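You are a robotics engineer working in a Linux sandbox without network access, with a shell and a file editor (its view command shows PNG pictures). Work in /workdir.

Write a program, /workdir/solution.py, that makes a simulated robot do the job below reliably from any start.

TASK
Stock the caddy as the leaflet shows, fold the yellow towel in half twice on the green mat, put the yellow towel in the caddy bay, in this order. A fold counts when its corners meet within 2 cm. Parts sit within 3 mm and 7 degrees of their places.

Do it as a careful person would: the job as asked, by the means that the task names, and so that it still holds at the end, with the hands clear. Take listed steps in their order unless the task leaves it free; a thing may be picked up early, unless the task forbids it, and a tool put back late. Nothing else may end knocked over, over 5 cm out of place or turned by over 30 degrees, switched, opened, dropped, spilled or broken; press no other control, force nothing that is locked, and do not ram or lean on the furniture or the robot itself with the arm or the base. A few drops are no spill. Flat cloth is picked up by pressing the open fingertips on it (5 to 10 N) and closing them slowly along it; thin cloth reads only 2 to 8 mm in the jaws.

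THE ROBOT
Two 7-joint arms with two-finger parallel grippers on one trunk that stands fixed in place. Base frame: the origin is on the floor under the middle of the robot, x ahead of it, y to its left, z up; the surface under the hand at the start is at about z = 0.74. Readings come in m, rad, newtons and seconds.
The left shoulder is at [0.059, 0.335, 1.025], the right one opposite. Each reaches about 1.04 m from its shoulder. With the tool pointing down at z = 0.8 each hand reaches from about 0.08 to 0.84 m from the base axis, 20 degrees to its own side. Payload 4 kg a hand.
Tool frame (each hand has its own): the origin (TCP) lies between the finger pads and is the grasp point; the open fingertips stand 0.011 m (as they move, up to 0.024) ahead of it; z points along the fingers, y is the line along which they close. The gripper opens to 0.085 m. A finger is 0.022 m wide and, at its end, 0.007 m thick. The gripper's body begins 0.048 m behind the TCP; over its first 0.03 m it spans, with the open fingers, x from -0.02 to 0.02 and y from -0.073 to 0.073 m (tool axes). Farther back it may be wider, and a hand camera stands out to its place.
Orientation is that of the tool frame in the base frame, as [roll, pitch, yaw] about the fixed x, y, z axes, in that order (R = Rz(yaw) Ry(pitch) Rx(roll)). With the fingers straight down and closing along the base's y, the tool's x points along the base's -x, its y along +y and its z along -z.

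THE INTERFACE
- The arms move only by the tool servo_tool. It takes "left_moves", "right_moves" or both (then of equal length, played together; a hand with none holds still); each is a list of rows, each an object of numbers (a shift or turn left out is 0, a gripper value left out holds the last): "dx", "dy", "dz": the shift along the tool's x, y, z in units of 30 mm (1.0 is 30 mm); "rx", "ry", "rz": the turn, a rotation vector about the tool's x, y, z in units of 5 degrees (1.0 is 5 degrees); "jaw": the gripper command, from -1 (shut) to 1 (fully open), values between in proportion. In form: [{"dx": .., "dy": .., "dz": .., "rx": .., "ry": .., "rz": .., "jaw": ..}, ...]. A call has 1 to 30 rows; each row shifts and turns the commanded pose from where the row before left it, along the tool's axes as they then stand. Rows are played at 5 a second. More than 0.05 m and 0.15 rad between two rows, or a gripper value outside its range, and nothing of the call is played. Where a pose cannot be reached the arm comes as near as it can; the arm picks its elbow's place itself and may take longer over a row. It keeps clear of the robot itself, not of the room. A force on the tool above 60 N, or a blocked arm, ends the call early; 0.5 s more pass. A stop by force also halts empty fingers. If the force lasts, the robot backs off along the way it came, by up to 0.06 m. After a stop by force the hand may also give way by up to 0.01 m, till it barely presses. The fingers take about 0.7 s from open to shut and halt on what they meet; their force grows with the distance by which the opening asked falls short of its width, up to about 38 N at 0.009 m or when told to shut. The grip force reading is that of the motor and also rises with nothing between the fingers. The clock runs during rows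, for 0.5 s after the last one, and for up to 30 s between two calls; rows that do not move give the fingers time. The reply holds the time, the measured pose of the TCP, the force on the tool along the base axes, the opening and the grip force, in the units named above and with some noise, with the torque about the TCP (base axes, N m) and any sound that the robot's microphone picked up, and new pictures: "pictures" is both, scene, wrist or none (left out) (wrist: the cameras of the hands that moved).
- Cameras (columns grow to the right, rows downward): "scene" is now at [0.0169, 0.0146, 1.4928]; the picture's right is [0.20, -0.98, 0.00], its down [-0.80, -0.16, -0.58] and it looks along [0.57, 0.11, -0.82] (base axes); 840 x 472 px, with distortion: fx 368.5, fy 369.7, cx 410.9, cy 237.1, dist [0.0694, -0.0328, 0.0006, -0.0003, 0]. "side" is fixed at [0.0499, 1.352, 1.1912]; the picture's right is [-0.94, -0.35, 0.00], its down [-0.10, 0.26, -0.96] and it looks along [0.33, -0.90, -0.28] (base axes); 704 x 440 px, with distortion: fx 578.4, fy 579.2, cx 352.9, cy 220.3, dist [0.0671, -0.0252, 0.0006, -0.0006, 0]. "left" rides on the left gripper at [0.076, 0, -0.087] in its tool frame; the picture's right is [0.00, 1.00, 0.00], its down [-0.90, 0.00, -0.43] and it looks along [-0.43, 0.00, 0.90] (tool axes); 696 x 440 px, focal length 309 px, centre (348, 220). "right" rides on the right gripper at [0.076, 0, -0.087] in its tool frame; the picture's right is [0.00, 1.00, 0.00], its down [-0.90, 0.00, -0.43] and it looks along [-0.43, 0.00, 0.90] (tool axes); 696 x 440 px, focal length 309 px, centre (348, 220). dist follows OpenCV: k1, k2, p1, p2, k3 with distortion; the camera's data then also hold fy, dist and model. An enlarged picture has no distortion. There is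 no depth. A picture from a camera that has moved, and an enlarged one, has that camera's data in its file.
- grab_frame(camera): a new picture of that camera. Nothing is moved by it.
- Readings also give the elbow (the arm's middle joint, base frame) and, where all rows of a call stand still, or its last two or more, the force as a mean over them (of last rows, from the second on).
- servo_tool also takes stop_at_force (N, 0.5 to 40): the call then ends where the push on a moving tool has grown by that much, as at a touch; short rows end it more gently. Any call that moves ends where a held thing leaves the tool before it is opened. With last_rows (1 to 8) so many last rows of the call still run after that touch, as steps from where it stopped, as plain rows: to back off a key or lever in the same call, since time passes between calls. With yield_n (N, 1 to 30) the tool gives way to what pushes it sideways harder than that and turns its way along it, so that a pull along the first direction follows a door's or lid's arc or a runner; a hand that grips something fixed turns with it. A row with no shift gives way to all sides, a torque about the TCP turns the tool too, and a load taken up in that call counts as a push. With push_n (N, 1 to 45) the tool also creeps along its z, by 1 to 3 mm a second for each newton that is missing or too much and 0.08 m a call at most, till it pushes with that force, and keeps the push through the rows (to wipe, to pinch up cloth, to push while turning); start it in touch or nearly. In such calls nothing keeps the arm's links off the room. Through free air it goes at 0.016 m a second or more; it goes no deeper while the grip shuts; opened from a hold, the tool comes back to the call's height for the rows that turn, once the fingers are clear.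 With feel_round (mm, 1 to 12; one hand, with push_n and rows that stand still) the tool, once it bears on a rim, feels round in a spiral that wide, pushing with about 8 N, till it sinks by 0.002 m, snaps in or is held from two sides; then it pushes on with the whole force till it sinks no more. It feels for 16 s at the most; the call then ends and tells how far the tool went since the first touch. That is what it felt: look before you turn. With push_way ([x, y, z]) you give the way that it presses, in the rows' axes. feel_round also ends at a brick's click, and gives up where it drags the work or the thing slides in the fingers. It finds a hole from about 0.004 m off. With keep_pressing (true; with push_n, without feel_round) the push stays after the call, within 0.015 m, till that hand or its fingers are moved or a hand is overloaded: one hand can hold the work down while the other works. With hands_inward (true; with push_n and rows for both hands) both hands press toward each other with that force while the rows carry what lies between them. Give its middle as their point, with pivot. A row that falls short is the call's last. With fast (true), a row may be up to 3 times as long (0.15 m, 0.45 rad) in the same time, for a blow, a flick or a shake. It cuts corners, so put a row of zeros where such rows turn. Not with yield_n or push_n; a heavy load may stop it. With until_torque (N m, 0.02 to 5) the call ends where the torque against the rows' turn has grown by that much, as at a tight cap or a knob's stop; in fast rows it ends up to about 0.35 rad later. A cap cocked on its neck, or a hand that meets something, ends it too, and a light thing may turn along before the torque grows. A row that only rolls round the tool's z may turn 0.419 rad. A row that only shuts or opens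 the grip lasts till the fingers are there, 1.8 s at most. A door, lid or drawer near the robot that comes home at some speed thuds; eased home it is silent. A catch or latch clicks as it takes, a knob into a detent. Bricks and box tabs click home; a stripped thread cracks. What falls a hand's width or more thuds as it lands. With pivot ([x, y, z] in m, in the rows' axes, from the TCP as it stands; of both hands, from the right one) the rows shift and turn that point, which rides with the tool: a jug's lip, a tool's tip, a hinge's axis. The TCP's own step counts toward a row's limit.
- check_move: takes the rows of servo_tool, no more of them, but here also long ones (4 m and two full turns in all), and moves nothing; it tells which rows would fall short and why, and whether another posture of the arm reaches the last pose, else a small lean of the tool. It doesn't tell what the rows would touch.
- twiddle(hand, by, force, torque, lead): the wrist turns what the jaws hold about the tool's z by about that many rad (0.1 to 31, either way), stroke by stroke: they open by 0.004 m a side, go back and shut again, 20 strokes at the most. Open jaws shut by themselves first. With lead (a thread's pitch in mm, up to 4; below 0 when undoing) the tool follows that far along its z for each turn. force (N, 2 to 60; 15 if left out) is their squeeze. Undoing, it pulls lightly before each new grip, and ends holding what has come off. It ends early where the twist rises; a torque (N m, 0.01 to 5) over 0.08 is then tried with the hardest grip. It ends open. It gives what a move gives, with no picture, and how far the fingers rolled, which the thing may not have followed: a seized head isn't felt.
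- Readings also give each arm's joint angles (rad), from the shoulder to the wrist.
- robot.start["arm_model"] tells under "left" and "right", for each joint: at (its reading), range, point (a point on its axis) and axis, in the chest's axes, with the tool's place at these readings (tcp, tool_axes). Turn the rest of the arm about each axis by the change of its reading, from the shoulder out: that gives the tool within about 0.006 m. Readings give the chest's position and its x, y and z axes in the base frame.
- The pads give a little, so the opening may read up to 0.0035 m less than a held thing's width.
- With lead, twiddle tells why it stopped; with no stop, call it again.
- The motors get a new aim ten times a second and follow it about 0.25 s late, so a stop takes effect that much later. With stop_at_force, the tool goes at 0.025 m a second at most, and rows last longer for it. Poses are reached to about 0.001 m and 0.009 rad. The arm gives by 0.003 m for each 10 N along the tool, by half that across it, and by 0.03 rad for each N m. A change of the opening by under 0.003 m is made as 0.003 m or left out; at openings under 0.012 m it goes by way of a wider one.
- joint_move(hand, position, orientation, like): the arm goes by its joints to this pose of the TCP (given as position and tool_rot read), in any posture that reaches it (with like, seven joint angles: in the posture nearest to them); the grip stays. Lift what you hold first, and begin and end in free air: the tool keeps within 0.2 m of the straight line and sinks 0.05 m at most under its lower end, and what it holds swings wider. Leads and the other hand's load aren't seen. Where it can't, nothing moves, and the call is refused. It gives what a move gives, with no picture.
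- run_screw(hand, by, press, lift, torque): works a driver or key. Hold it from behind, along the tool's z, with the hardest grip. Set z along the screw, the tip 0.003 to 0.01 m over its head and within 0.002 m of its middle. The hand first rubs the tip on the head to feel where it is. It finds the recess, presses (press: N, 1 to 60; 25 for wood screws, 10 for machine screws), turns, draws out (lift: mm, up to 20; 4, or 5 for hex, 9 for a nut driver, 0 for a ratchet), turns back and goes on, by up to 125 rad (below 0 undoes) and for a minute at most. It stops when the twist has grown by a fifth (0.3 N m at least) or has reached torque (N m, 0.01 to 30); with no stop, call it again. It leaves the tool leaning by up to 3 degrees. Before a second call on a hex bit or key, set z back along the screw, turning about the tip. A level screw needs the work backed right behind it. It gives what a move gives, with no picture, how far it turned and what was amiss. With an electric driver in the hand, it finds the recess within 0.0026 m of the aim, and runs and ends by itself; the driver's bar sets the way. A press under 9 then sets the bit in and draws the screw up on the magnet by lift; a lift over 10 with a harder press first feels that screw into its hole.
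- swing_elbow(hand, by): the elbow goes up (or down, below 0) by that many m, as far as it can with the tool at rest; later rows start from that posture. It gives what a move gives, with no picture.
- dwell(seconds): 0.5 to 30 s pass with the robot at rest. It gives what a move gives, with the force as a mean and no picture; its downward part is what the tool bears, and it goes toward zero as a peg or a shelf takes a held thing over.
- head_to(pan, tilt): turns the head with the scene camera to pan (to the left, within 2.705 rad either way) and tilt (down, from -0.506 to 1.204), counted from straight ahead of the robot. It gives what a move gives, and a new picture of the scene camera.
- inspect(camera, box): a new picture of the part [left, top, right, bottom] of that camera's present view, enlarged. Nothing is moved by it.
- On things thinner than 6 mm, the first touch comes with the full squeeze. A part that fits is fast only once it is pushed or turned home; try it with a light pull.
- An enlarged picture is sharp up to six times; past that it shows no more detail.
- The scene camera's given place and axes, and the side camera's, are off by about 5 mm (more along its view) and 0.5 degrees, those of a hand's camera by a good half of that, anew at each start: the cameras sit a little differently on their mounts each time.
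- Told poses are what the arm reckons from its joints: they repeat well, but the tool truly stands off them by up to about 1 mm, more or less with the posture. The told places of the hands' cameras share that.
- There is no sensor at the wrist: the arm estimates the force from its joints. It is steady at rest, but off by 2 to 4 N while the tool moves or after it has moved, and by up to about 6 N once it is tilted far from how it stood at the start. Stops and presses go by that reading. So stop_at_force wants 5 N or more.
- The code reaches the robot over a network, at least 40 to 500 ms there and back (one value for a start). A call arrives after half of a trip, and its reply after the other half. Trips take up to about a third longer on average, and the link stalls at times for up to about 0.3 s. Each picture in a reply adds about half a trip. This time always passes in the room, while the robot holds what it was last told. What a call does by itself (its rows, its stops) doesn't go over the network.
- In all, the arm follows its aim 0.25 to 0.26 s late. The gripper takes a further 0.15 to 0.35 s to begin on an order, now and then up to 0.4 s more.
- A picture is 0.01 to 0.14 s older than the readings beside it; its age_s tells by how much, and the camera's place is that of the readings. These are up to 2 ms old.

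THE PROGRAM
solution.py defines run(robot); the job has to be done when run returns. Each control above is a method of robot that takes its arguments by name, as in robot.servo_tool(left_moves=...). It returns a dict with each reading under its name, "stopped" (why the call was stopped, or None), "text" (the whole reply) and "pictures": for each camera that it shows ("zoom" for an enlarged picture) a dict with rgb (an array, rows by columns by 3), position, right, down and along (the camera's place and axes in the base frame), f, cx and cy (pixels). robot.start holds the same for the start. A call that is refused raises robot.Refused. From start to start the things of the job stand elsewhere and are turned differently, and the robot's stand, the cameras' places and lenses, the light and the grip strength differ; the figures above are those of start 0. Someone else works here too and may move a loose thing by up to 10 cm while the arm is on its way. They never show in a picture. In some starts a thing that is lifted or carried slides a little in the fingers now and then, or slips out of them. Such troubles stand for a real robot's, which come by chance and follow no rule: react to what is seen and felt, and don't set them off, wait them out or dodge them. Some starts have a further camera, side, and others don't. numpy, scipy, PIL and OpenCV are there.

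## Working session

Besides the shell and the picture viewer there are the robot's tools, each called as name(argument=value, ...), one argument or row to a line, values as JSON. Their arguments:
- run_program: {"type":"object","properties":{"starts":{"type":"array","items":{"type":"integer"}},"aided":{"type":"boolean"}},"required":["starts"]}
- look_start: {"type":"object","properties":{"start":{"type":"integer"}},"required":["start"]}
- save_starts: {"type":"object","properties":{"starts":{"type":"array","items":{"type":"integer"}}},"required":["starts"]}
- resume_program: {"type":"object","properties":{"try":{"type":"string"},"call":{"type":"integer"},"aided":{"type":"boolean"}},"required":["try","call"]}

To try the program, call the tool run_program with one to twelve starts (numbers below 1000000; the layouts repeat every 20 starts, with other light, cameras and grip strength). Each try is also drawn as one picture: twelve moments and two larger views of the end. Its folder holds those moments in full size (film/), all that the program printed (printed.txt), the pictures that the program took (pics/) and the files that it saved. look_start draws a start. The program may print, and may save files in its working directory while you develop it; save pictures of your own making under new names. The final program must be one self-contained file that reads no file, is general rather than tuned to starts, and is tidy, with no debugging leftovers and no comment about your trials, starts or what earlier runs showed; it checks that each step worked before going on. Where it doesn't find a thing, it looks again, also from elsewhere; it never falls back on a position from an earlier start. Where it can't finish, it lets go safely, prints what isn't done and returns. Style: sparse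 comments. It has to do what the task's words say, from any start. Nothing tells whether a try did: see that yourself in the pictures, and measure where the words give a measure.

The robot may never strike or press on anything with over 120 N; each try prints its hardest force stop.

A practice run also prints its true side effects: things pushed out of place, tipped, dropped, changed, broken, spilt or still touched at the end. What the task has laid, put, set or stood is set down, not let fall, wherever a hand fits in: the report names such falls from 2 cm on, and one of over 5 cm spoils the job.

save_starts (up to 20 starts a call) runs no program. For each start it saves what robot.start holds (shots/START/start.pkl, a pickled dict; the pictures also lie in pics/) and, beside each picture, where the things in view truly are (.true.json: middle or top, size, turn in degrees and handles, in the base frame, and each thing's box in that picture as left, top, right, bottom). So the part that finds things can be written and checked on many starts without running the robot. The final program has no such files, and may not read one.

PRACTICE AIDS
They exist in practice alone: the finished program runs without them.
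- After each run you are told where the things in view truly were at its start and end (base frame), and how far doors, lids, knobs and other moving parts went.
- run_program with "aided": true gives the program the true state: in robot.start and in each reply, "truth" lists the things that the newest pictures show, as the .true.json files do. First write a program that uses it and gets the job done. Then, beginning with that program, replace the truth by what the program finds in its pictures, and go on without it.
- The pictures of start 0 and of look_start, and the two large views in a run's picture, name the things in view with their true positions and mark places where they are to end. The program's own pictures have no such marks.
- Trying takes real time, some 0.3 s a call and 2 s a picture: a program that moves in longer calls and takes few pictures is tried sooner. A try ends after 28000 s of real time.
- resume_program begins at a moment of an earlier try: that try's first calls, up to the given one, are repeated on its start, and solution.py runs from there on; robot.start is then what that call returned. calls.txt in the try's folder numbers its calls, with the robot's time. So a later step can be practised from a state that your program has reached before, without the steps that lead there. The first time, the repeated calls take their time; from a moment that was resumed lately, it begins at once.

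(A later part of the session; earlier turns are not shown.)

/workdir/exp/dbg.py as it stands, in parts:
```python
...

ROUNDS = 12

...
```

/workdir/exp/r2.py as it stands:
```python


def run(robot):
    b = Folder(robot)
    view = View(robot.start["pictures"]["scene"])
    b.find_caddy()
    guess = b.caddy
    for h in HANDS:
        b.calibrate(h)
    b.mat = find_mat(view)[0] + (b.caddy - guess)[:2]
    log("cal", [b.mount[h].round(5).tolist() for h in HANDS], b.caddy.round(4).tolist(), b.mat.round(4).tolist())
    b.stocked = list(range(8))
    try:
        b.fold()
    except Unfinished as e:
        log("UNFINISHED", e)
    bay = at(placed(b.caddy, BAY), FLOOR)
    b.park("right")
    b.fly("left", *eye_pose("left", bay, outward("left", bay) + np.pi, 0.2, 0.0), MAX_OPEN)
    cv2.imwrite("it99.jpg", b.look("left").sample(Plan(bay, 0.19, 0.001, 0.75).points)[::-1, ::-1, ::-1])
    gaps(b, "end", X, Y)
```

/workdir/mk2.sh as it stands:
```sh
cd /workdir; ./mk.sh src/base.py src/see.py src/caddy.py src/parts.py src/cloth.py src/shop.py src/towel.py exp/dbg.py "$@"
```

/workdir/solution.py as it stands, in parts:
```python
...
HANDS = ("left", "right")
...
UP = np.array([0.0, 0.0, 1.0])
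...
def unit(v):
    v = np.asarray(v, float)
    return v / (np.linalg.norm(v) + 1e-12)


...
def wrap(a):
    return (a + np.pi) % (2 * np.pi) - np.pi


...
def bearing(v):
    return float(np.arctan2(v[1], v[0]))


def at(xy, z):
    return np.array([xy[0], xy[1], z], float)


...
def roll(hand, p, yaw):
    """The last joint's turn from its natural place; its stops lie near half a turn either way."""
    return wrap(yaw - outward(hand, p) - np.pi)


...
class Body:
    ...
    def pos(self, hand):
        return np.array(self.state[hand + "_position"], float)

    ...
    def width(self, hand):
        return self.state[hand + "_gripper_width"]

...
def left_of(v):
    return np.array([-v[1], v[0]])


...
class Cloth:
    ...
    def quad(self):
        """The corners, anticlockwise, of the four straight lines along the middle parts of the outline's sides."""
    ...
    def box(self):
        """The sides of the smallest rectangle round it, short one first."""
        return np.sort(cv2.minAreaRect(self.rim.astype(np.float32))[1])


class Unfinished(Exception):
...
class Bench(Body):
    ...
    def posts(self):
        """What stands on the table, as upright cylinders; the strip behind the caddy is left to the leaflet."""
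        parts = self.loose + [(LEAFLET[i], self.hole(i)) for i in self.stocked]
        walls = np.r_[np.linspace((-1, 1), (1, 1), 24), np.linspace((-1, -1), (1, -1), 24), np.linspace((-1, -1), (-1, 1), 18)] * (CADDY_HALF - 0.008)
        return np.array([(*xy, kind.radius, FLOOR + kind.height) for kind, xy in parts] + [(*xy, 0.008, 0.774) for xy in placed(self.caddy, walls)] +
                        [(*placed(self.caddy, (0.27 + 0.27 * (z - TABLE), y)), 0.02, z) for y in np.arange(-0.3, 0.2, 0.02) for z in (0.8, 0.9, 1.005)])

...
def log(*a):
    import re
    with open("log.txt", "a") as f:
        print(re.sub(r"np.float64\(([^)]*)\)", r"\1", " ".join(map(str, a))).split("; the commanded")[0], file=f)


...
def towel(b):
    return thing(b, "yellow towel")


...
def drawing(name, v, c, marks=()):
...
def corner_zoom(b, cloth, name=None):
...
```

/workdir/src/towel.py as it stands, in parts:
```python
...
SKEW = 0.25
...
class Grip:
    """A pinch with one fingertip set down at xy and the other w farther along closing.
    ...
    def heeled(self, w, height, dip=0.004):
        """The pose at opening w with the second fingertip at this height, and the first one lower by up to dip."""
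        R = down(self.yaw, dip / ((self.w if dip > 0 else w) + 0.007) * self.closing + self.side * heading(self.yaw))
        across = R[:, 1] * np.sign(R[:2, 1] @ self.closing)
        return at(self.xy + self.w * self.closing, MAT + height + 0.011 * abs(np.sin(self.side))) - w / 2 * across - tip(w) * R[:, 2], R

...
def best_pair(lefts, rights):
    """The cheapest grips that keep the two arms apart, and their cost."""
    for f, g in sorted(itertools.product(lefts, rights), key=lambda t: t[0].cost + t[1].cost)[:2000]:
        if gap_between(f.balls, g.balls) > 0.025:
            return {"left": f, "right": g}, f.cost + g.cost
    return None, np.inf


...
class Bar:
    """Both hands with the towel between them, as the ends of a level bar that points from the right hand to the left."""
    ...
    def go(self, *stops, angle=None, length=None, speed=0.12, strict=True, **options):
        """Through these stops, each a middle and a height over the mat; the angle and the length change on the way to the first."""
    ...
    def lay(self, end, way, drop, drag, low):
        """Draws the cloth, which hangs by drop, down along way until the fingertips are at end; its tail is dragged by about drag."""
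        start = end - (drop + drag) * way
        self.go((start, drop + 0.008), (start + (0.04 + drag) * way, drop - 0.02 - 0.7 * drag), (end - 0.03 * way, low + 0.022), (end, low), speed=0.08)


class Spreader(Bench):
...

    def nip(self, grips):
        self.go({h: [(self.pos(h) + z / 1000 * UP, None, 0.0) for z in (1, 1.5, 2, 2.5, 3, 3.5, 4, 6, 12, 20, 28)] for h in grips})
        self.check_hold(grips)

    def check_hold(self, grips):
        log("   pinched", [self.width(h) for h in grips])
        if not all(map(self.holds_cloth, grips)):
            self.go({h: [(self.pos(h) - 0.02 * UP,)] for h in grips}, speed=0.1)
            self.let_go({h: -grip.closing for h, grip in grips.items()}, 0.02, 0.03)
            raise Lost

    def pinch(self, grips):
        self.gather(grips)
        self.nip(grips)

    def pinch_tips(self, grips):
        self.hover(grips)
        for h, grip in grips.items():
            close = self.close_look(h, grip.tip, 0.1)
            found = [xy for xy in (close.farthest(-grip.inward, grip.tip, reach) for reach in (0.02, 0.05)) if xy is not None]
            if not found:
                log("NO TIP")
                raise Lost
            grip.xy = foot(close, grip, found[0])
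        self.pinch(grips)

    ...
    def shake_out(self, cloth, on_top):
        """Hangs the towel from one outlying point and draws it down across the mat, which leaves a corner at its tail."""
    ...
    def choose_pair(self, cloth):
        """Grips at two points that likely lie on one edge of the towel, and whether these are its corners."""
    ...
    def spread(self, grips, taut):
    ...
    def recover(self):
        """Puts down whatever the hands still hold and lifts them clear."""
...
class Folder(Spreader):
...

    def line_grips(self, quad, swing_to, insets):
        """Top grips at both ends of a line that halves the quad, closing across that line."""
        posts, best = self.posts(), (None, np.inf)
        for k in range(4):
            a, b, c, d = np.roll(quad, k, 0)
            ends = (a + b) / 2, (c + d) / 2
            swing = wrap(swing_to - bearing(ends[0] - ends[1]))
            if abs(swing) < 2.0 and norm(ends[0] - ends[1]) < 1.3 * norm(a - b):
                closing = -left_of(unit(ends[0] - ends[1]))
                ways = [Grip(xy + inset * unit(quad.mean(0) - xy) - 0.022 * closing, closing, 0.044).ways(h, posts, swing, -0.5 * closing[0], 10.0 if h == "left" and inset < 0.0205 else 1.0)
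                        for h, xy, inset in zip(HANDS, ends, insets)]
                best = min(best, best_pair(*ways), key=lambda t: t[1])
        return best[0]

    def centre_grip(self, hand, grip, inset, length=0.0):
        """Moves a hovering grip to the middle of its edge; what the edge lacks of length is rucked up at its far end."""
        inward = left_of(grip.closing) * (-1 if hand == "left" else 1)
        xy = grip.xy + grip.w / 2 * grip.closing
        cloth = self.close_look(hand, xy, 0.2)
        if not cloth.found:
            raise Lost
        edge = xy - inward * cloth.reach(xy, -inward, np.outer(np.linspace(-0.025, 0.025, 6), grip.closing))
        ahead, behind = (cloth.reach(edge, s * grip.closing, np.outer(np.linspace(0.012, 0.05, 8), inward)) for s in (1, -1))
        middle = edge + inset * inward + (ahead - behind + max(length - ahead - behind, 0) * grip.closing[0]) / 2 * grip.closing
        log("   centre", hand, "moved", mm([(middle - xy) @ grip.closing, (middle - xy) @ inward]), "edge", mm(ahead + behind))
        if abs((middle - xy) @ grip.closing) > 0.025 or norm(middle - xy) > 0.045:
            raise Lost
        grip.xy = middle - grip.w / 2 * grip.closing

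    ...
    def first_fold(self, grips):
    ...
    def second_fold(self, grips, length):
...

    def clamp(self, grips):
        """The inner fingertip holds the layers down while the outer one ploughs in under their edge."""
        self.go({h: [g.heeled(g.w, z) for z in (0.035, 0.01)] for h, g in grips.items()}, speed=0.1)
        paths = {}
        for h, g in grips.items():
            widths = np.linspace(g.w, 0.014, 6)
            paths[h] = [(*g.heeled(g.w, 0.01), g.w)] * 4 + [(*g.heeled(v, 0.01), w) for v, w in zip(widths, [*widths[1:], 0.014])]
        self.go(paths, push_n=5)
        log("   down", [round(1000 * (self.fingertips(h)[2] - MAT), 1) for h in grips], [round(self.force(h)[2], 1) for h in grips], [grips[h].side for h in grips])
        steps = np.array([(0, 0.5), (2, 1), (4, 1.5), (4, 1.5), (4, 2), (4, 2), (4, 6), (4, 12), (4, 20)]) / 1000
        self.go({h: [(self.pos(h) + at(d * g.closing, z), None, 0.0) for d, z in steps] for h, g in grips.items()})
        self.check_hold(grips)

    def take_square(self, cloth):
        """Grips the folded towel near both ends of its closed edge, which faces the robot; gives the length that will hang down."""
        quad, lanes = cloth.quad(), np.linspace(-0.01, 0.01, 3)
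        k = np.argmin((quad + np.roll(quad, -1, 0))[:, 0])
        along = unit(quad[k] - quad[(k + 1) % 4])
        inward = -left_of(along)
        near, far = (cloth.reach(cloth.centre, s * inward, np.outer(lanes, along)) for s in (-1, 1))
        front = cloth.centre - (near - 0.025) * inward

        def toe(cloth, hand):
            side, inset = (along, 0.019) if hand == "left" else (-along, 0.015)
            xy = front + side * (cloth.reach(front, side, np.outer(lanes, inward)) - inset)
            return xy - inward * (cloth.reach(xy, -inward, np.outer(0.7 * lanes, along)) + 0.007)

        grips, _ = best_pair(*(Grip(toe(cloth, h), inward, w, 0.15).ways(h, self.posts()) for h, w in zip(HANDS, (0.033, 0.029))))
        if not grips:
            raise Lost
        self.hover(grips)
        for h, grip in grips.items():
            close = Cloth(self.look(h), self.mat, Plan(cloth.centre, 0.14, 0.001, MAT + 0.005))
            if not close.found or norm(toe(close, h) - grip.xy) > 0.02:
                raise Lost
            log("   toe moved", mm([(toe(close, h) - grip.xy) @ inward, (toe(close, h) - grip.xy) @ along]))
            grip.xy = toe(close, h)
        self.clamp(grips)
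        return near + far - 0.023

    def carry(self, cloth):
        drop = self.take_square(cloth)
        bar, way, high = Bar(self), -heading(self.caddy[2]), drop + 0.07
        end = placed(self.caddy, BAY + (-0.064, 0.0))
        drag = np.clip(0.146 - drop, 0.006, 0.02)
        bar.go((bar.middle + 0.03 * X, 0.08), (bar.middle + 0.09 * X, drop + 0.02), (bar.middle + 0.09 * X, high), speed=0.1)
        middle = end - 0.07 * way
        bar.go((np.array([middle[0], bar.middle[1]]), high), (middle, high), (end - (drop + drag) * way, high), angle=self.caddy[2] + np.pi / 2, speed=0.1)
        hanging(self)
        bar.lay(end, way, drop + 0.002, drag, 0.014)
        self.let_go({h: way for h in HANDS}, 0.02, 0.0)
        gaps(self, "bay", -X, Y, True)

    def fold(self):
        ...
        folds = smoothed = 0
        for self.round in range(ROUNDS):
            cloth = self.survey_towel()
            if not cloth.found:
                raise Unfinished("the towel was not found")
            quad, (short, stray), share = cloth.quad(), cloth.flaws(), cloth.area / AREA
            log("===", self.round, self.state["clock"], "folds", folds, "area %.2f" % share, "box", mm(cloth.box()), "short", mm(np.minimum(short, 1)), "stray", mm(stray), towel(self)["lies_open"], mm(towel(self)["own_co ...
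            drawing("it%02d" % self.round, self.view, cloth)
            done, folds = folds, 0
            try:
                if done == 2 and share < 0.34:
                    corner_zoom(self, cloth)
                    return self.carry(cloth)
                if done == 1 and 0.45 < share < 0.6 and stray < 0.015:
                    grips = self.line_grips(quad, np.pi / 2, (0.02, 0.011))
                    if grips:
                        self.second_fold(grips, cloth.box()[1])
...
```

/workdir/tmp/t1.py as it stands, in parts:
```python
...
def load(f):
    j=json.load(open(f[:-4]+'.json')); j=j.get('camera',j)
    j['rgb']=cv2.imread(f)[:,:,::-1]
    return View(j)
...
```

```bash
cd /workdir && cat src/see.py src/caddy.py src/parts.py src/shop.py
```

```text
class Plan:
    """A level grid of points round a centre; rows run along x and columns along y."""

    def __init__(self, centre, half, step, z):
        self.n = 2 * int(half / step) + 1
        self.step, self.z = step, z
        self.origin = np.asarray(centre[:2], float) - step * (self.n // 2)
        i, j = np.mgrid[:self.n, :self.n]
        self.points = np.dstack([self.origin[0] + step * i, self.origin[1] + step * j, np.full(i.shape, z)])

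    def xy(self, cols_rows):
        return self.origin + self.step * np.asarray(cols_rows, float)[..., ::-1]

    def cell(self, xy):
        return ((np.asarray(xy, float)[..., :2] - self.origin) / self.step)[..., ::-1]

    def fill(self, polygon):
        mask = np.zeros((self.n, self.n), np.uint8)
        cv2.fillPoly(mask, [np.round(16 * self.cell(polygon)).astype(np.int32)], 1, shift=4)
        return mask > 0


def disc(r):
    return cv2.getStructuringElement(cv2.MORPH_ELLIPSE, (2 * r + 1, 2 * r + 1))


def opened(mask, r):
    return cv2.morphologyEx(mask.astype(np.uint8), cv2.MORPH_OPEN, disc(r)) > 0


def closed(mask, r):
    return cv2.morphologyEx(mask.astype(np.uint8), cv2.MORPH_CLOSE, disc(r)) > 0


def grown(mask, r):
    return (cv2.dilate if r > 0 else cv2.erode)(mask.astype(np.uint8), disc(abs(r))) > 0


def largest(mask):
    labels, n = ndimage.label(mask)
    return labels == 1 + np.argmax(np.bincount(labels.ravel())[1:]) if n else mask


def outline(mask):
    contours = cv2.findContours(mask.astype(np.uint8), cv2.RETR_EXTERNAL, cv2.CHAIN_APPROX_NONE)[0]
    return max(contours, key=len)[:, 0].astype(float)


def chroma(rgb, blur=1.0):
    """Log ratios red over green and green over blue, and the brightness."""
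    f = cv2.GaussianBlur(rgb.astype(np.float32), (0, 0), blur) + 4
    return np.log(f[..., 0] / f[..., 1]), np.log(f[..., 1] / f[..., 2]), f.mean(-1)


TABLE, MAT, FLOOR, BLOCK = 0.74, 0.742, 0.744, 0.770
BORE_TOP = BLOCK - 0.003
HOLES = np.array([[127.0, 82.3, 18.4], [127.0, 23.1, 18.4], [127.0, -38.0, 21.4], [127.0, -90.2, 6.9],
                  [65.7, 78.4, 16.4], [65.7, 20.3, 13.8], [65.7, -32.0, 7.3], [65.7, -82.1, 7.3]]) / 1000
BAY, BLOCK_MIDDLE, CADDY_HALF = np.array([-0.056, 0.0]), np.array([0.096, 0.0]), np.array([0.158, 0.111])


def placed(pose, points):
    """Points of a frame with this x, y and turn."""
    return np.asarray(points, float) @ turn(UP, pose[2])[:2, :2].T + pose[:2]


def local(pose, xy):
    return (xy - pose[:2]) @ turn(UP, pose[2])[:2, :2]


def ring(n):
    return heading(np.arange(n) * 2 * np.pi / n).T


def caddy_guess(view):
    """The caddy's pose from its red bay and dark holes, and how well they match."""
    plan = Plan((0.55, -0.1), 0.5, 0.004, 0.76)
    rg, gb, light = chroma(view.sample(plan.points), 0.6)
    red = np.clip((rg - gb - 0.2) / 0.3, 0, 1) * (light > 15)
    model = Plan((0, 0), 0.22, plan.step, 0)
    best = (-1.0,)
    for angle in np.radians(np.arange(-40, 41, 4)):
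        box = lambda x0, x1, y: model.fill(placed([0, 0, angle], [(x0, -y), (x1, -y), (x1, y), (x0, y)])).astype(np.float32)
        bay, rest = box(-0.152, 0.03, 0.105), box(-0.18, 0.15, 0.135) - box(-0.158, 0.04, 0.111)
        score = cv2.filter2D(red, -1, bay / bay.sum() - rest / rest.sum(), borderType=cv2.BORDER_CONSTANT)
        best = max(best, (float(score.max()), *plan.points.reshape(-1, 3)[score.argmax(), :2], angle))
    return np.array(best[1:]), best[0]


def bore(view, light, centre, radius, reach=0.003):
    """The middle of the dark bore near this place, and the share of its rim that was seen."""
    dirs, steps = ring(48), np.arange(-reach - 0.001, reach + 0.00101, 0.0002)
    xy = centre + dirs[:, None] * (radius + steps)[:, None]
    rise = ndimage.gaussian_filter1d(view.sample(np.dstack([xy, np.full(xy.shape[:2], BORE_TOP)]), light), 2.5, order=1)[:, 5:-5]
    edge, strength = steps[5:-5][rise.argmax(1)], rise.max(1)
    weight = clear = np.clip(strength / 0.012, 0, 1) ** 2
    design = np.c_[dirs, np.ones(len(dirs))]
    for scale in (0.002, 0.001, 0.0006, 0.0005):
        fit = np.linalg.solve(design.T * weight @ design + np.diag([0.01, 0.01, 1.0]), design.T * weight @ edge)
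        weight = clear / (1 + ((edge - design @ fit) / scale) ** 4)
    return centre + fit[:2], float(weight.mean())


def find_holes(view, pose, empty, reach=0.015, sway=0.0):
    """The middles of those empty holes that show clearly, by their numbers."""
    light = np.log(view.rgb[..., :2].astype(np.float32).mean(-1) + 8)
    plan = Plan(placed(pose, BLOCK_MIDDLE), 0.13 + reach, 0.001, BORE_TOP)
    level = cv2.GaussianBlur(view.sample(plan.points, light), (0, 0), 1.2)
    slopes = [np.tanh(s / 0.04) for s in np.gradient(level)]
    model, dirs, best = Plan((0, 0), 0.125, plan.step, 0), ring(60), (-1e9,)
    for angle in pose[2] + np.arange(-sway, sway + 0.001, 0.025):
        kernels = np.zeros((2, model.n, model.n), np.float32)
        for x, y, r in HOLES[empty]:
            cols, rows = np.round(model.cell(placed([0, 0, angle], (x, y) - BLOCK_MIDDLE) + r * dirs)).astype(int).T
            kernels[:, rows, cols] = dirs.T
        score = sum(cv2.filter2D(s, -1, k) for s, k in zip(slopes, kernels))[130:-130, 130:-130]
        best = max(best, (float(score.max()), *plan.points[130:-130, 130:-130].reshape(-1, 3)[score.argmax(), :2], angle))
    found = {}
    for i in empty:
        centre = placed(np.array(best[1:]), HOLES[i, :2] - BLOCK_MIDDLE)
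        for span in (0.004, 0.002):
            centre, seen = bore(view, light, centre, HOLES[i, 2], span)
        if seen > 0.6:
            found[i] = centre
    return found


def fitted(pose, found):
    """The caddy's pose through the holes that were found; with few of them it keeps its turn."""
    holes, seen = HOLES[list(found), :2], np.array(list(found.values()))
    misfit = lambda q: np.r_[(placed(q, holes) - seen).ravel(), 0.012 * (q[2] - pose[2])]
    return least_squares(misfit, pose, loss="soft_l1", f_scale=0.001).x


def mount_error(views, pose):
    """How a hand's camera really sits, as a shift and a turn in its own axes, from several views of the holes."""
    seen = []
    for view in views:
        found = find_holes(view, pose, range(len(HOLES)), 0.025, 0.08)
        if len(found) >= 4:
            seen.append((view, list(found), view.project([at(xy, BORE_TOP) for xy in found.values()])))
    if len(seen) < 3:
        return None

    def misfit(q):
        parts = [(v.corrected(q[:6]).project(np.c_[placed(q[6:], HOLES[i, :2]), np.full(len(i), BORE_TOP)]) - px).ravel() for v, i, px in seen]
        return np.concatenate(parts + [1.5 * q[:6] / [0.002, 0.002, 0.004, 0.003, 0.003, 0.003]])

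    q = least_squares(misfit, np.r_[np.zeros(6), pose], x_scale=0.001, loss="soft_l1", f_scale=1.5).x
    return q[:6], q[6:]


# Colours as log(R/G), log(G/B) and log brightness, each less that of the table's wood, and the spread of the brightness.
BLACK, WHITE, CHROME, STEEL = (-0.14, -0.33, -0.75, 0.35), (-0.19, -0.35, 0.25, 0.3), (0.04, -0.08, -0.45, 0.35), (-0.12, -0.28, 0.1, 0.6)
BLUE, NAVY, YELLOW, RED = (-0.62, -0.9, -0.5, 0.4), (-0.15, -0.55, -0.6, 0.4), (0.02, 1.05, -0.05, 0.4), (0.7, 0.25, -0.75, 0.4)
GREEN, LABEL, HOLLOW = (-0.8, 0.15, -0.42, 0.4), (-0.25, -0.08, -0.2, 0.4), (0.0, -0.1, -1.4, 0.35)


class Kind:
    """A round part: the height of its foot and of the grip, and its profile from the foot up as height, radius (mm) and colour."""

    def __init__(self, name, foot, grip, *profile):
        self.name, self.foot, self.grip = name, foot, grip
        self.z, self.r = (np.array([p[k] for p in profile]) / 1000 for k in (0, 1))
        self.colours = [p[2] for p in profile[1:]]
        self.height, self.radius = self.z.max(), self.r.max()
        self.held = 2 * self.radius_at(grip - 0.003)
        self.freed = max(self.held, 2 * self.r[self.z > grip].max()) + 0.01

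    def radius_at(self, z):
        return np.interp(z, self.z, self.r, left=0, right=0)

    def shows(self, points, slope):
        """Which of its points are not hidden by the part itself, seen from x at this slope."""
        s = np.arange(0.001, 0.14, 0.002)
        ray = points[:, None] + s[:, None] * [np.cos(slope), 0, np.sin(slope)]
        return (np.hypot(ray[..., 0], ray[..., 1]) > self.radius_at(ray[..., 2]) - 0.0003).all(1)

    @functools.cache
    def looks(self, slope):
        """Points of the skin with their colours, and of the edges with their normals, as seen from x at this slope."""
        skin, edges = [], []
        for z0, z1, r0, r1, colour in zip(self.z, self.z[1:], self.r, self.r[1:], self.colours):
            if colour:
                for d in ring(8):
                    facing = unit([d[0] * (z1 - z0), d[1] * (z1 - z0), r0 - r1]) @ [np.cos(slope), 0, np.sin(slope)]
                    skin.append((*d * (r0 + r1) / 2, (z0 + z1) / 2, *colour, facing - 0.15))
            edges += [(0, s * self.radius_at(z), z, 0, s, 0) for z in np.arange(z0 + 0.003, z1, 0.006 / max(np.cos(slope), 0.1)) for s in (-1, 1)]
            edges += [(*d * r0, z0, *d, 0) for d in ring(6 + 2 * int(r0 / 0.0025))]
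        skin, edges = np.array(skin), np.array(edges)
        return skin[self.shows(skin[:, :3], slope) & (skin[:, 7] > 0)], edges[self.shows(edges[:, :3], slope)]


OIL = Kind("oil bottle", TABLE, 0.062, (0, 18), (22, 18, NAVY), (63, 18, NAVY), (70, 18, BLUE), (85, 10, BLUE), (85, 12.7, None), (98, 12.7, BLACK), (98, 0, BLACK))
STABILIZER = Kind("stabilizer bottle", TABLE, 0.072, (0, 21), (25, 21, YELLOW), (75, 21, None), (81, 21, YELLOW), (98, 10, YELLOW), (98, 12.7, None),
                  (112, 12.5, BLACK), (112, 0, BLACK))
JAR = Kind("grease jar", TABLE, 0.056, (0, 16), (16, 16, STEEL), (46, 16, LABEL), (46, 17, None), (57.5, 16.7, GREEN), (58, 0, GREEN))
SOCKET = Kind("plug socket", TABLE, 0.058, (0, 13.5), (59, 13.5, CHROME), (63, 11.3, None), (63, 4.7, STEEL), (63, 1.5, HOLLOW), (63, 0, HOLLOW))
GAUGE = Kind("tire gauge", FLOOR, 0.086, (25, 6), (60, 6, RED), (97, 6, RED), (110, 8, CHROME), (117, 9, CHROME), (127, 5, None), (127, 0, STEEL))
PLUG = Kind("spark plug", FLOOR, 0.072, (28, 11), (40, 11, None), (46, 7, None), (62, 6, WHITE), (77, 6, WHITE), (78, 3, WHITE), (86, 3, None), (86, 0, STEEL))
LEAFLET = (OIL, OIL, STABILIZER, GAUGE, JAR, SOCKET, PLUG, PLUG)


class PartsView:
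    """A hand camera's picture, made ready for matching the parts' looks."""

    def __init__(self, view, wood_at, opening=MAX_OPEN):
        self.view = view
        rg, gb, light = chroma(view.rgb, 0.7)
        colour = np.dstack([rg, gb, np.log(light)])
        rows, cols = np.indices(light.shape)
        self.free = ((rows < 255) | (rows < 390) & (np.abs(cols - 348) < 1200 * opening)).astype(np.float32)
        table = Plan(wood_at, 0.16, 0.005, TABLE).points
        wood = view.sample(table, colour)[view.sample(table, self.free) > 0.9]
        wood = wood[(np.abs(wood[:, :2] - (0.33, 0.42)) < 0.2).all(1)]
        colour -= np.median(wood, 0) if len(wood) > 50 else (0.33, 0.42, 4.8)
        colour[..., :2] *= np.clip((colour[..., 2:] + 1.8) / 0.7, 0, 1)
        self.image = np.dstack([np.maximum(colour, -1.4), self.free])

    def match(self, kind, xy, slack):
        """For a part standing at each xy: how well its colours and its edges show, and how much of it is in view."""
        toward = self.view.pos[:2] - xy
        far = np.linalg.norm(toward, axis=1)
        slopes = np.round(np.arctan2(self.view.pos[2] - kind.foot - 0.8 * kind.height, far), 1)
        u = (toward + 1e-9) / (far[:, None] + 1e-9)
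        out = np.zeros((3, len(xy)))
        for slope in np.unique(slopes[slopes > 0.3]):
            i = np.flatnonzero(slopes == slope)

            def sample(p):
                level = xy[i, None] + u[i, None] * p[:, :1] + u[i, None, ::-1] * [-1, 1] * p[:, 1:2]
                return self.view.sample(np.dstack([level, np.tile(kind.foot + p[:, 2], (len(i), 1))]), self.image)

            skin, edges = kind.looks(slope)
            seen = sample(skin)
            unlike = (((seen[..., :2] - skin[:, 3:5]) / 0.2) ** 2).sum(-1) + ((seen[..., 2] - skin[:, 5]) / skin[:, 6]) ** 2
            inner, outer = (sample(edges[:, :3] + s * slack * edges[:, 3:]) for s in (-1, 1))
            step = np.tanh(np.linalg.norm((inner - outer)[..., :3], axis=-1) / 0.35) * (inner[..., 3] * outer[..., 3] > 0.99)
            weight = seen[..., 3] * skin[:, 7] / skin[:, 7].sum()
            out[:, i] = (weight * np.minimum(unlike, 10)).sum(1), step.mean(1), weight.sum(1)
        return out


def likeness(views, kind, xy, slack):
    unlike, edges, seen = sum(v.match(kind, xy, slack) for v in views)
    return np.exp(-(unlike + 2) / (seen + 0.2) / 2) * edges / (seen + 0.2)


def pinpoint(views, kind, xy):
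    """Where the part near xy stands exactly, and how well it matches."""
    for half, step, slack in ((0.005, 0.001, 0.0015), (0.0015, 0.00025, 0.0008)):
        grid = Plan(xy, half, step, 0).points[..., :2]
        flat = grid.reshape(-1, 2)
        score = sum(v.match(kind, flat, slack)[1] for v in views) if step < 0.001 else likeness(views, kind, flat, slack)
        xy = flat[ndimage.gaussian_filter(score.reshape(grid.shape[:2]), 0.8, mode="nearest").argmax()]
    return xy, float(likeness(views, kind, xy[None], 0.0015)[0])


def find_parts(views, kinds, centre, caddy):
    """The likeliest places of these parts outside the caddy, as pairs of kind and place."""
    plan = Plan(centre, 0.3, 0.0025, 0)
    xy = plan.points.reshape(-1, 3)[:, :2]
    keep = (np.abs(local(caddy, xy)) > CADDY_HALF + 0.005).any(1) & (np.abs(xy[:, 1] - centre[1]) < 0.2)
    peaks = []
    for kind in set(kinds):
        score = np.zeros((plan.n, plan.n))
        score.flat[keep] = likeness(views, kind, xy[keep], 0.002)
        peaks += [(score.flat[i], kind, xy[i]) for i in np.flatnonzero((score == ndimage.maximum_filter(score, 15)) & (score > 0.08))]
    found = []
    for _, kind, xy in sorted(peaks, key=lambda p: -p[0]):
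        if sum(k is kind for k, _ in found) < kinds.count(kind) and all(norm(xy - q) > kind.radius + k.radius - 0.003 for k, q in found):
            found.append((kind, pinpoint(views, kind, xy)[0]))
    return found


class Unfinished(Exception):
    pass


class Bench(Body):
    """The robot at the table: where things stand, and moves that keep clear of them."""

    def __init__(self, robot):
        super().__init__(robot)
        self.mount = {h: np.zeros(6) for h in HANDS}
        self.caddy = None
        self.loose, self.stocked = [], []

    def look(self, hand):
        return View(self.note(self.robot.grab_frame(camera=hand))["pictures"][hand]).corrected(self.mount[hand])

    def hole(self, i):
        return placed(self.caddy, HOLES[i, :2])

    def posts(self):
        """What stands on the table, as upright cylinders; the strip behind the caddy is left to the leaflet."""
        parts = self.loose + [(LEAFLET[i], self.hole(i)) for i in self.stocked]
        walls = np.r_[np.linspace((-1, 1), (1, 1), 24), np.linspace((-1, -1), (1, -1), 24), np.linspace((-1, -1), (-1, 1), 18)] * (CADDY_HALF - 0.008)
        return np.array([(*xy, kind.radius, FLOOR + kind.height) for kind, xy in parts] + [(*xy, 0.008, 0.774) for xy in placed(self.caddy, walls)] +
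                        [(*placed(self.caddy, (0.27 + 0.27 * (z - TABLE), y)), 0.02, z) for y in np.arange(-0.3, 0.2, 0.02) for z in (0.8, 0.9, 1.005)])

    def route(self, hand, p, R, w, load=None):
        """Waypoints up, across and down to a pose, as low as the things on the table allow; load is the radius and the drop of a held part."""
        posts, ends = self.posts(), ((self.pos(hand), self.rot(hand)), (p, R))
        for z in np.arange(min(q[2] for q, _ in ends), 1.2, 0.015):
            tops = [(q, S) if z <= q[2] else (at(q, z), reaching(hand, at(q, z), *yaw_lean(S))) for q, S in ends]
            line = np.linspace(*(unwound(hand, *top) for top in tops), 24)[1:-1]
            balls = np.concatenate([hand_balls(q[:3], down(q[3], q[4:]), max(w, self.width(hand))) for q in line])
            if gap_to_posts(balls, posts) > 0.015 and (not load or gap_to_posts(np.c_[line[:, :2], line[:, 2] - load[1], np.zeros(len(line))], posts + [0, 0, load[0] + 0.01, 0]) > 0.015):
                break
        return [tops[0], (*tops[1], None if load else w), (p, R)]

    def fly(self, hand, p, R, w, speed=0.24):
        self.go({hand: self.route(hand, p, R, w)}, speed)
        return norm(self.pos(hand) - p) < 0.004

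    def park(self, hand):
        p = at(self.caddy[:2] + (-0.05, 0.42), 1.05) if hand == "left" else np.array([0.42, self.caddy[1] - 0.25, 1.05])
        self.fly(hand, p, reaching(hand, p, outward(hand, p) + np.pi), MAX_OPEN)

    def scene_views(self):
        """Pictures of the table from the head, turned more and more ways."""
        yield View(self.note(self.robot.grab_frame(camera="scene"))["pictures"]["scene"])
        aside = {h: at((0.35, 1.5 * SHOULDER[h][1]), 1.12) for h in HANDS}
        self.go({h: [self.leaning(h, at(self.pos(h), 1.12)), (p, reaching(h, p, outward(h, p) + np.pi))] for h, p in aside.items()})
        for pan in (0.0, -0.5, 0.5):
            yield View(self.note(self.robot.head_to(pan=pan, tilt=0.95))["pictures"]["scene"])

    def find_caddy(self):
        for view in self.scene_views():
            self.caddy, match = caddy_guess(view)
            if match > 0.7:
                return
        raise Unfinished("the caddy was not found")

    def calibrate(self, hand):
        """Looks at the caddy's empty holes from several sides, which places both the caddy and the hand's camera."""
        self.park(HANDS[hand == "left"])
        for attempt in range(3):
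            block, views = at(placed(self.caddy, BLOCK_MIDDLE), BLOCK), []
            for yaw, distance in ((-1.5, 0.13), (0, 0.2), (1.5, 0.13), (-0.7, 0.16), (0.7, 0.16))[:3 + 2 * attempt]:
                self.fly(hand, *eye_pose(hand, block, outward(hand, block) + np.pi + yaw, distance), MAX_OPEN)
                views.append(self.look(hand))
            fit = mount_error(views, self.caddy)
            if fit:
                self.mount[hand], self.caddy = fit
                return
            self.park(hand)
            self.find_caddy()
        raise Unfinished("the caddy's holes were not found")


class Stocker(Bench):
    """Moves the parts into the caddy with the right hand."""

    def parts_view(self):
        return PartsView(self.look("right"), placed(self.caddy, (0.04, -0.23)), self.width("right"))

    def survey_parts(self):
        wanted = [kind for i, kind in enumerate(LEAFLET) if i not in self.stocked]
        views = []
        for y in (-0.235, -0.17, -0.3):
            for x in (0.16, 0.02, -0.13):
                self.fly("right", *eye_pose("right", at(placed(self.caddy, (x, y)), 0.8), np.pi / 2, 0.31, 0.0), MAX_OPEN)
                views.append(self.parts_view())
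            self.loose = find_parts(views, wanted, placed(self.caddy, (0.03, -0.21)), self.caddy)
            if len(self.loose) == len(wanted):
                break
        plugs = [xy for kind, xy in self.loose if kind is PLUG]
        if len(plugs) == 2:
            self.rack_turn = bearing(plugs[0] - plugs[1])

    def plan_grip(self, i, xy):
        """The hand's orientation at the part and at its hole, such that both are in reach and clear of the other things."""
        kind, posts = LEAFLET[i], self.posts()

        def ways(p, w, lean, yaws):
            for yaw in yaws:
                R = down(yaw, -lean * heading(yaw))
                if abs(roll("right", p, yaw)) < 2.5 and in_reach("right", p, R, 0.02) and in_reach("right", p + 0.06 * UP, R, 0.01):
                    gap = min(gap_to_posts(hand_balls(p - s * R[:, 2], R, w), posts[(posts[:, 3] > 0.78)]) for s in (0, 0.03, 0.06))
                    yield 0.05 * abs(roll("right", p, yaw)) + 100 * max(0, 0.015 - gap), yaw, R

        # The leaflet shows the plugs' flats along the caddy's sides.
        twist = self.caddy[2] - self.rack_turn if kind is PLUG else 0.0
        yaws, options = np.radians(np.arange(0, 360, 10)), []
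        for lean in (0, 0.1, -0.1, 0.2, -0.2, 0.3, -0.3, 0.4, -0.4, 0.5, 0.6):
            if options and min(o[0] for o in options) < abs(lean):
                break
            takes = ways(at(xy, kind.foot + kind.grip), kind.freed + 0.008, lean, yaws)
            puts = list(ways(at(self.hole(i), FLOOR + kind.grip), kind.freed, lean, yaws + twist))
            options += [(a[0] + b[0] + abs(lean) + 0.02 * abs(a[1] - b[1]), a[2], b[2]) for a in takes for b in puts
                        if kind is not PLUG or abs(wrap(6 * (b[1] - a[1] - twist))) < 0.1]
        if not options:
            raise Unfinished("the " + kind.name + " is out of reach")
        return min(options, key=lambda o: o[0])[1:]

    def holds_part(self, kind):
        return abs(self.width("right") - kind.held) < 0.004

    def back_off(self, kind):
        p, R = self.pos("right"), self.rot("right")
        self.move("right", w=kind.freed)
        self.move("right", p - max(0.065, kind.height - kind.grip + 0.045) * R[:, 2], speed=0.1)

    def take(self, kind, xy, R):
        above = at(xy, kind.foot + kind.height)
        self.fly("right", *eye_pose("right", above, yaw_lean(R)[0], 0.09, 0.07), 0.07)
        views = [self.parts_view()]
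        xy, match = pinpoint(views, kind, xy)
        log("   top", kind.name, mm(xy), "%.2f" % match)
        w = kind.freed + 0.008
        self.fly("right", at(xy, kind.foot + kind.grip) - 0.075 * R[:, 2], R, max(w, 0.05), speed=0.15)
        views.append(self.parts_view())
        xy, match = pinpoint(views, kind, xy)
        last = likeness(views[1:], kind, xy[None], 0.0015)[0]
        log("   near", (1000 * xy).round(1), "%.2f %.2f" % (match, last))
        if match < 0.07 or last < 0.03:
            return False
        p = at(xy, kind.foot + kind.grip)
        self.go({"right": [(p - 0.06 * R[:, 2], R, w), (None,), (p,)]}, speed=0.1)
        if norm(self.pos("right") - p) < 0.003:
            self.move("right", w=0.0)
        log("   shut", self.width("right"), self.force("right"), mm(self.pos("right") - p))
        if not self.holds_part(kind):
            self.back_off(kind)
            return False
        self.move("right", p + 0.035 * UP, speed=0.08)
        return self.holds_part(kind)

    def sight_hole(self, i):
        """Updates the caddy's pose from the holes that the right hand's camera sees; False if they aren't there."""
        empty = [j for j in range(len(HOLES)) if j not in self.stocked]
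        found = find_holes(self.look("right"), self.caddy, empty, 0.008)
        log("   holes", {j: (1000 * (xy - self.hole(j))).round(1).tolist() for j, xy in found.items()})
        if found:
            self.caddy = fitted(self.caddy, found)
        return bool(found)

    def put(self, i, R):
        kind = LEAFLET[i]
        self.go({"right": self.route("right", at(self.hole(i), BLOCK + 0.018 + kind.grip), R, kind.held, (kind.radius, kind.grip))}, speed=0.15)
        if not self.holds_part(kind):
            return False
        self.sight_hole(i)
        seated = lambda: self.pos("right")[2] - kind.grip < FLOOR + 0.013
        for _ in range(3):
            self.move("right", at(self.hole(i), BLOCK + 0.014 + kind.grip), R, speed=0.05)
            self.move("right", at(self.hole(i), FLOOR - 0.002 + kind.grip), speed=0.025, stop_at_force=7)
            log("   in", mm(self.pos("right") - at(self.hole(i), FLOOR + kind.grip)), self.force("right"), self.width("right"))
            if not self.holds_part(kind):
                return False
            if not seated():
                self.play({"right": [{"jaw": -1}] * 3}, push_n=8, feel_round=5, push_way=(R.T @ -UP).tolist())
                log("   felt", mm(self.pos("right") - at(self.hole(i), FLOOR + kind.grip)))
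            if seated():
                self.back_off(kind)
                return True
            self.move("right", self.pos("right") + 0.015 * UP, speed=0.05)
            self.sight_hole(i)
        raise Unfinished("the " + kind.name + " would not go into its hole")

    def stands_in_hole(self, i):
        """Looks whether the part is in its hole, and takes the caddy's place from it."""
        kind = copy.copy(LEAFLET[i])
        kind.foot = FLOOR
        view = self.parts_view()
        xy, match = pinpoint([view], kind, self.hole(i))
        log("   stands", (1000 * (xy - self.hole(i))).round(1), "%.2f" % match)
        return match > 0.03

    def stock_part(self, i):
        kind = LEAFLET[i]
        for _ in range(5):
            places = [j for j, (k, _) in enumerate(self.loose) if k is kind]
            if places:
                xy = self.loose.pop(places[0])[1]
                take, put = self.plan_grip(i, xy)
                self.loose.append((kind, xy))
                log("==", i, kind.name, self.state["clock"], [np.degrees([yaw_lean(R)[0], norm(yaw_lean(R)[1])]).round().tolist() for R in (take, put)])
                taken = self.take(kind, xy, take)
                if taken:
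                    self.loose.pop()
                if taken and self.put(i, put) and self.stands_in_hole(i):
                    self.stocked.append(i)
                    return
            self.survey_parts()
        raise Unfinished("the " + kind.name + " is not in the caddy")

    def stock(self):
        self.rack_turn = np.pi / 2
        self.survey_parts()
        log("loose", [(k.name[:4], mm(xy)) for k, xy in self.loose])
        for i in range(len(LEAFLET)):
            self.stock_part(i)
```

```bash
cd /workdir && cp src/towel.py src/towel_v054.py.bak && python3 - <<'E'
import re
s=open('src/towel.py').read()
# line grips: always along y, left hand at the left
old=s[s.index('    def line_grips'):s.index('    def centre_grip')]
new='''    def line_grips(self, quad, swing_to, insets):
        """Top grips at both ends of the line that halves the quad from side to side, closing across that line."""
        a, b, c, d = max((np.roll(quad, k, 0) for k in range(4)), key=lambda q: unit(q[0] + q[1] - q[2] - q[3])[1])
        ends = (a + b) / 2, (c + d) / 2
        swing, closing = wrap(swing_to - bearing(ends[0] - ends[1])), -left_of(unit(ends[0] - ends[1]))
        ways = [Grip(xy + inset * unit(quad.mean(0) - xy) - 0.022 * closing, closing, 0.044).ways(h, self.posts(), swing, side_cost=10.0 if h == "left" else 1.0)
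                for h, xy, inset in zip(HANDS, ends, insets)]
        return best_pair(*ways)[0]

'''
s=s.replace(old,new)
old=s[s.index('    def clamp'):s.index('    def take_square')]
new='''    def clamp(self, grips):
        """The inner fingertip holds the layers down while the outer one ploughs in under their edge."""
        self.go({h: [g.heeled(g.w, z) for z in (0.035, 0.01)] for h, g in grips.items()}, speed=0.1)
        paths = {}
        for h, g in grips.items():
            widths = np.linspace(g.w, 0.005, 8)
            poses = [(p + at(drift * g.closing, 0), R) for w, drift in zip(widths, np.linspace(0, 0.004, 8)) for p, R in [g.heeled(w, 0.01)]]
            paths[h] = [(*poses[0], g.w)] * 5 + [(*pose, w) for pose, w in zip(poses, [*widths[1:-1], 0.0, 0.0])] + [(None,)] * 3
        self.go(paths, push_n=10)
        self.go({h: [(self.pos(h) + 0.02 * UP,)] for h in grips}, speed=0.04)
        self.check_hold(grips)

'''
s=s.replace(old,new)
s=s.replace('zip(HANDS, (0.033, 0.029))','zip(HANDS, (0.041, 0.035))').replace('return near + far - 0.023','return near + far - 0.035')
s=s.replace('''        drag = np.clip(0.146 - drop, 0.006, 0.02)
''','''        drag = 0.012
''').replace('bar.lay(end, way, drop + 0.002, drag, 0.014)','bar.lay(end, way, drop + 0.002, drag, 0.014)')
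s=s.replace('''    def check_hold(self, grips):
        log("   pinched", [self.width(h) for h in grips])
        if not all(map(self.holds_cloth, grips)):
''','''    def check_hold(self, grips, least=0.0):
        log("   pinched", [self.width(h) for h in grips])
        if not all(map(self.holds_cloth, grips)) or self.width("left") < least:
''')
s=s.replace('''    def nip(self, grips):''','''    def nip(self, grips, least=0.0):''').replace('''12, 20, 28)] for h in grips})
        self.check_hold(grips)''','''12, 20, 28)] for h in grips})
        self.check_hold(grips, least)''')
s=s.replace('''        self.nip(grips)
        bar, drop = Bar(self), length / 2 - 0.017''','''        self.nip(grips, 0.0026)
        bar, drop = Bar(self), length / 2 - 0.017''')
s=s.replace('''            if not found:
                log("NO TIP")
''','''            if not found:
                log("NO TIP")
                self.let_go_at.append(grip.tip)
''')
old=s[s.index('            done, folds = folds, 0'):]
new='''            try:
                if folds == 2 and share < 0.34:
                    corner_zoom(self, cloth)
                    return self.carry(cloth)
                if folds and 0.45 < share < 0.6 and stray < 0.018:
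                    grips = self.line_grips(quad, np.pi / 2, (0.02, 0.011))
                    if grips:
                        self.second_fold(grips, cloth.box()[1])
                        folds = 2
                        continue
                if share > 0.94 and short.max() < 0.017 and stray < 0.015:
                    grips = self.line_grips(quad, SKEW, (0.021, 0.021))
                    if grips:
                        self.first_fold(grips)
                        folds = 1
                        continue
                done, folds = folds, 0
                grips, taut = self.choose_pair(cloth) if self.let_go_at else (None, False)
                if grips:
                    drawing("it%02d" % self.round, self.view, cloth, [g.tip for g in grips.values()])
                    self.spread(grips, taut)
                else:
                    self.shake_out(cloth, done > 0 or self.round and self.dice.random() < 0.4)
            except Lost:
                self.recover()
        raise Unfinished("the towel is not folded")
'''
s=s.replace(old,new)
open('src/towel.py','w').write(s)
E
grep -n "drag\b" src/towel.py | head; ./mk2.sh exp/r2.py; cat mk.sh; python3 -c "import ast;ast.parse(open('solution.py').read())"; cat mont.py; python3 - <<'E'
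import json,glob
f=sorted(glob.glob('/workdir/shots/0/*/*scene*.true.json')+glob.glob('/workdir/shots/0/*scene*.true.json'))
print(f)
d=json.load(open(f[0]))
for t in (d if isinstance(d,list) else d.get('things',d)):
    if 'towel' in t['name'] or 'mat' in t['name']: print(t)
E
```

```text
127:    def lay(self, end, way, drop, drag, low):
128:        """Draws the cloth, which hangs by drop, down along way until the fingertips are at end; its tail is dragged by about drag."""
129:        start = end - (drop + drag) * way
130:        self.go((start, drop + 0.008), (start + (0.04 + drag) * way, drop - 0.02 - 0.7 * drag), (end - 0.03 * way, low + 0.022), (end, low), speed=0.08)
337:    def drag(self, shifts):
364:        self.drag({h: ROLL * way for h in HANDS})
432:        drag = 0.012
435:        bar.go((np.array([middle[0], bar.middle[1]]), high), (middle, high), (end - (drop + drag) * way, high), angle=self.caddy[2] + np.pi / 2, speed=0.1)
437:        bar.lay(end, way, drop + 0.002, drag, 0.014)
#!/bin/bash
cat "$@" > /workdir/solution.py
python3 -m py_compile /workdir/solution.py
import sys, glob, cv2, numpy as np, os
# usage: mont.py run[,run] cols width pattern...
cols=int(sys.argv[2]); W=int(sys.argv[3]); H=int(W*float(os.environ.get('AR',0.6)))
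fs=[]
for r in sys.argv[1].split(','):
  for d in ([r] if os.path.isdir(r) else [f'runs/{r}'] if os.path.isdir(f'runs/{r}') else sorted(glob.glob(f'runs/{r}*'))):
    for p in sys.argv[4:]:
        fs+=sorted(glob.glob(f'{d}/pics/{p}*.png')) or sorted(glob.glob(f'{d}/{p}*.png')) or sorted(glob.glob(f'{d}/{p}*.jpg'))
ims=[]
for f in fs:
    im=cv2.imread(f); s=min(W/im.shape[1],H/im.shape[0])
    im=cv2.resize(im,None,fx=s,fy=s,interpolation=cv2.INTER_AREA if s<1 else cv2.INTER_CUBIC)
    c=np.zeros((H,W,3),np.uint8); c[:min(H,im.shape[0]),:min(W,im.shape[1])]=im[:H,:W]
    n=f.split('/')[1].split('start')[-1]+':'+os.path.basename(f)[:-4]
    cv2.putText(c,n,(4,14),0,0.45,(0,0,0),3); cv2.putText(c,n,(4,14),0,0.45,(255,255,255),1)
    ims.append(c)
while len(ims)%cols: ims.append(np.zeros((H,W,3),np.uint8))
cv2.imwrite(os.environ.get('OUT','tmp/m.png'),np.vstack([np.hstack(ims[i:i+cols]) for i in range(0,len(ims),cols)]))
print(len(fs))
['/workdir/shots/0/pics/000_scene.true.json']
{'name': 'yellow towel', 'centre': [0.635, 0.331, 0.764], 'corners': [[0.602, 0.24, 0.759], [0.67, 0.251, 0.765], [0.716, 0.407, 0.769], [0.606, 0.43, 0.758]], 'top_z': 0.795, 'own_corners': [[0.618, 0.339, 0.743], [0.616, 0.234, 0.75], [0.602, 0.24, 0.759], [0.692, 0.39, 0.743]], 'lies_open': 0.24, 'box': [302, 167, 378, 216]}
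{'name': 'green mat', 'top': [0.6, 0.335, 0.742], 'size': [0.42, 0.44], 'yaw': -90.0}
```

```bash
cd /workdir && sed -i 's/BAY + (-0.064, 0.0)/BAY + (-0.053, 0.0)/' src/towel.py && sed -i 's/^ROUNDS = 12/ROUNDS = 11/' exp/dbg.py && ./mk2.sh exp/r2.py
```

```text
(no output)
```

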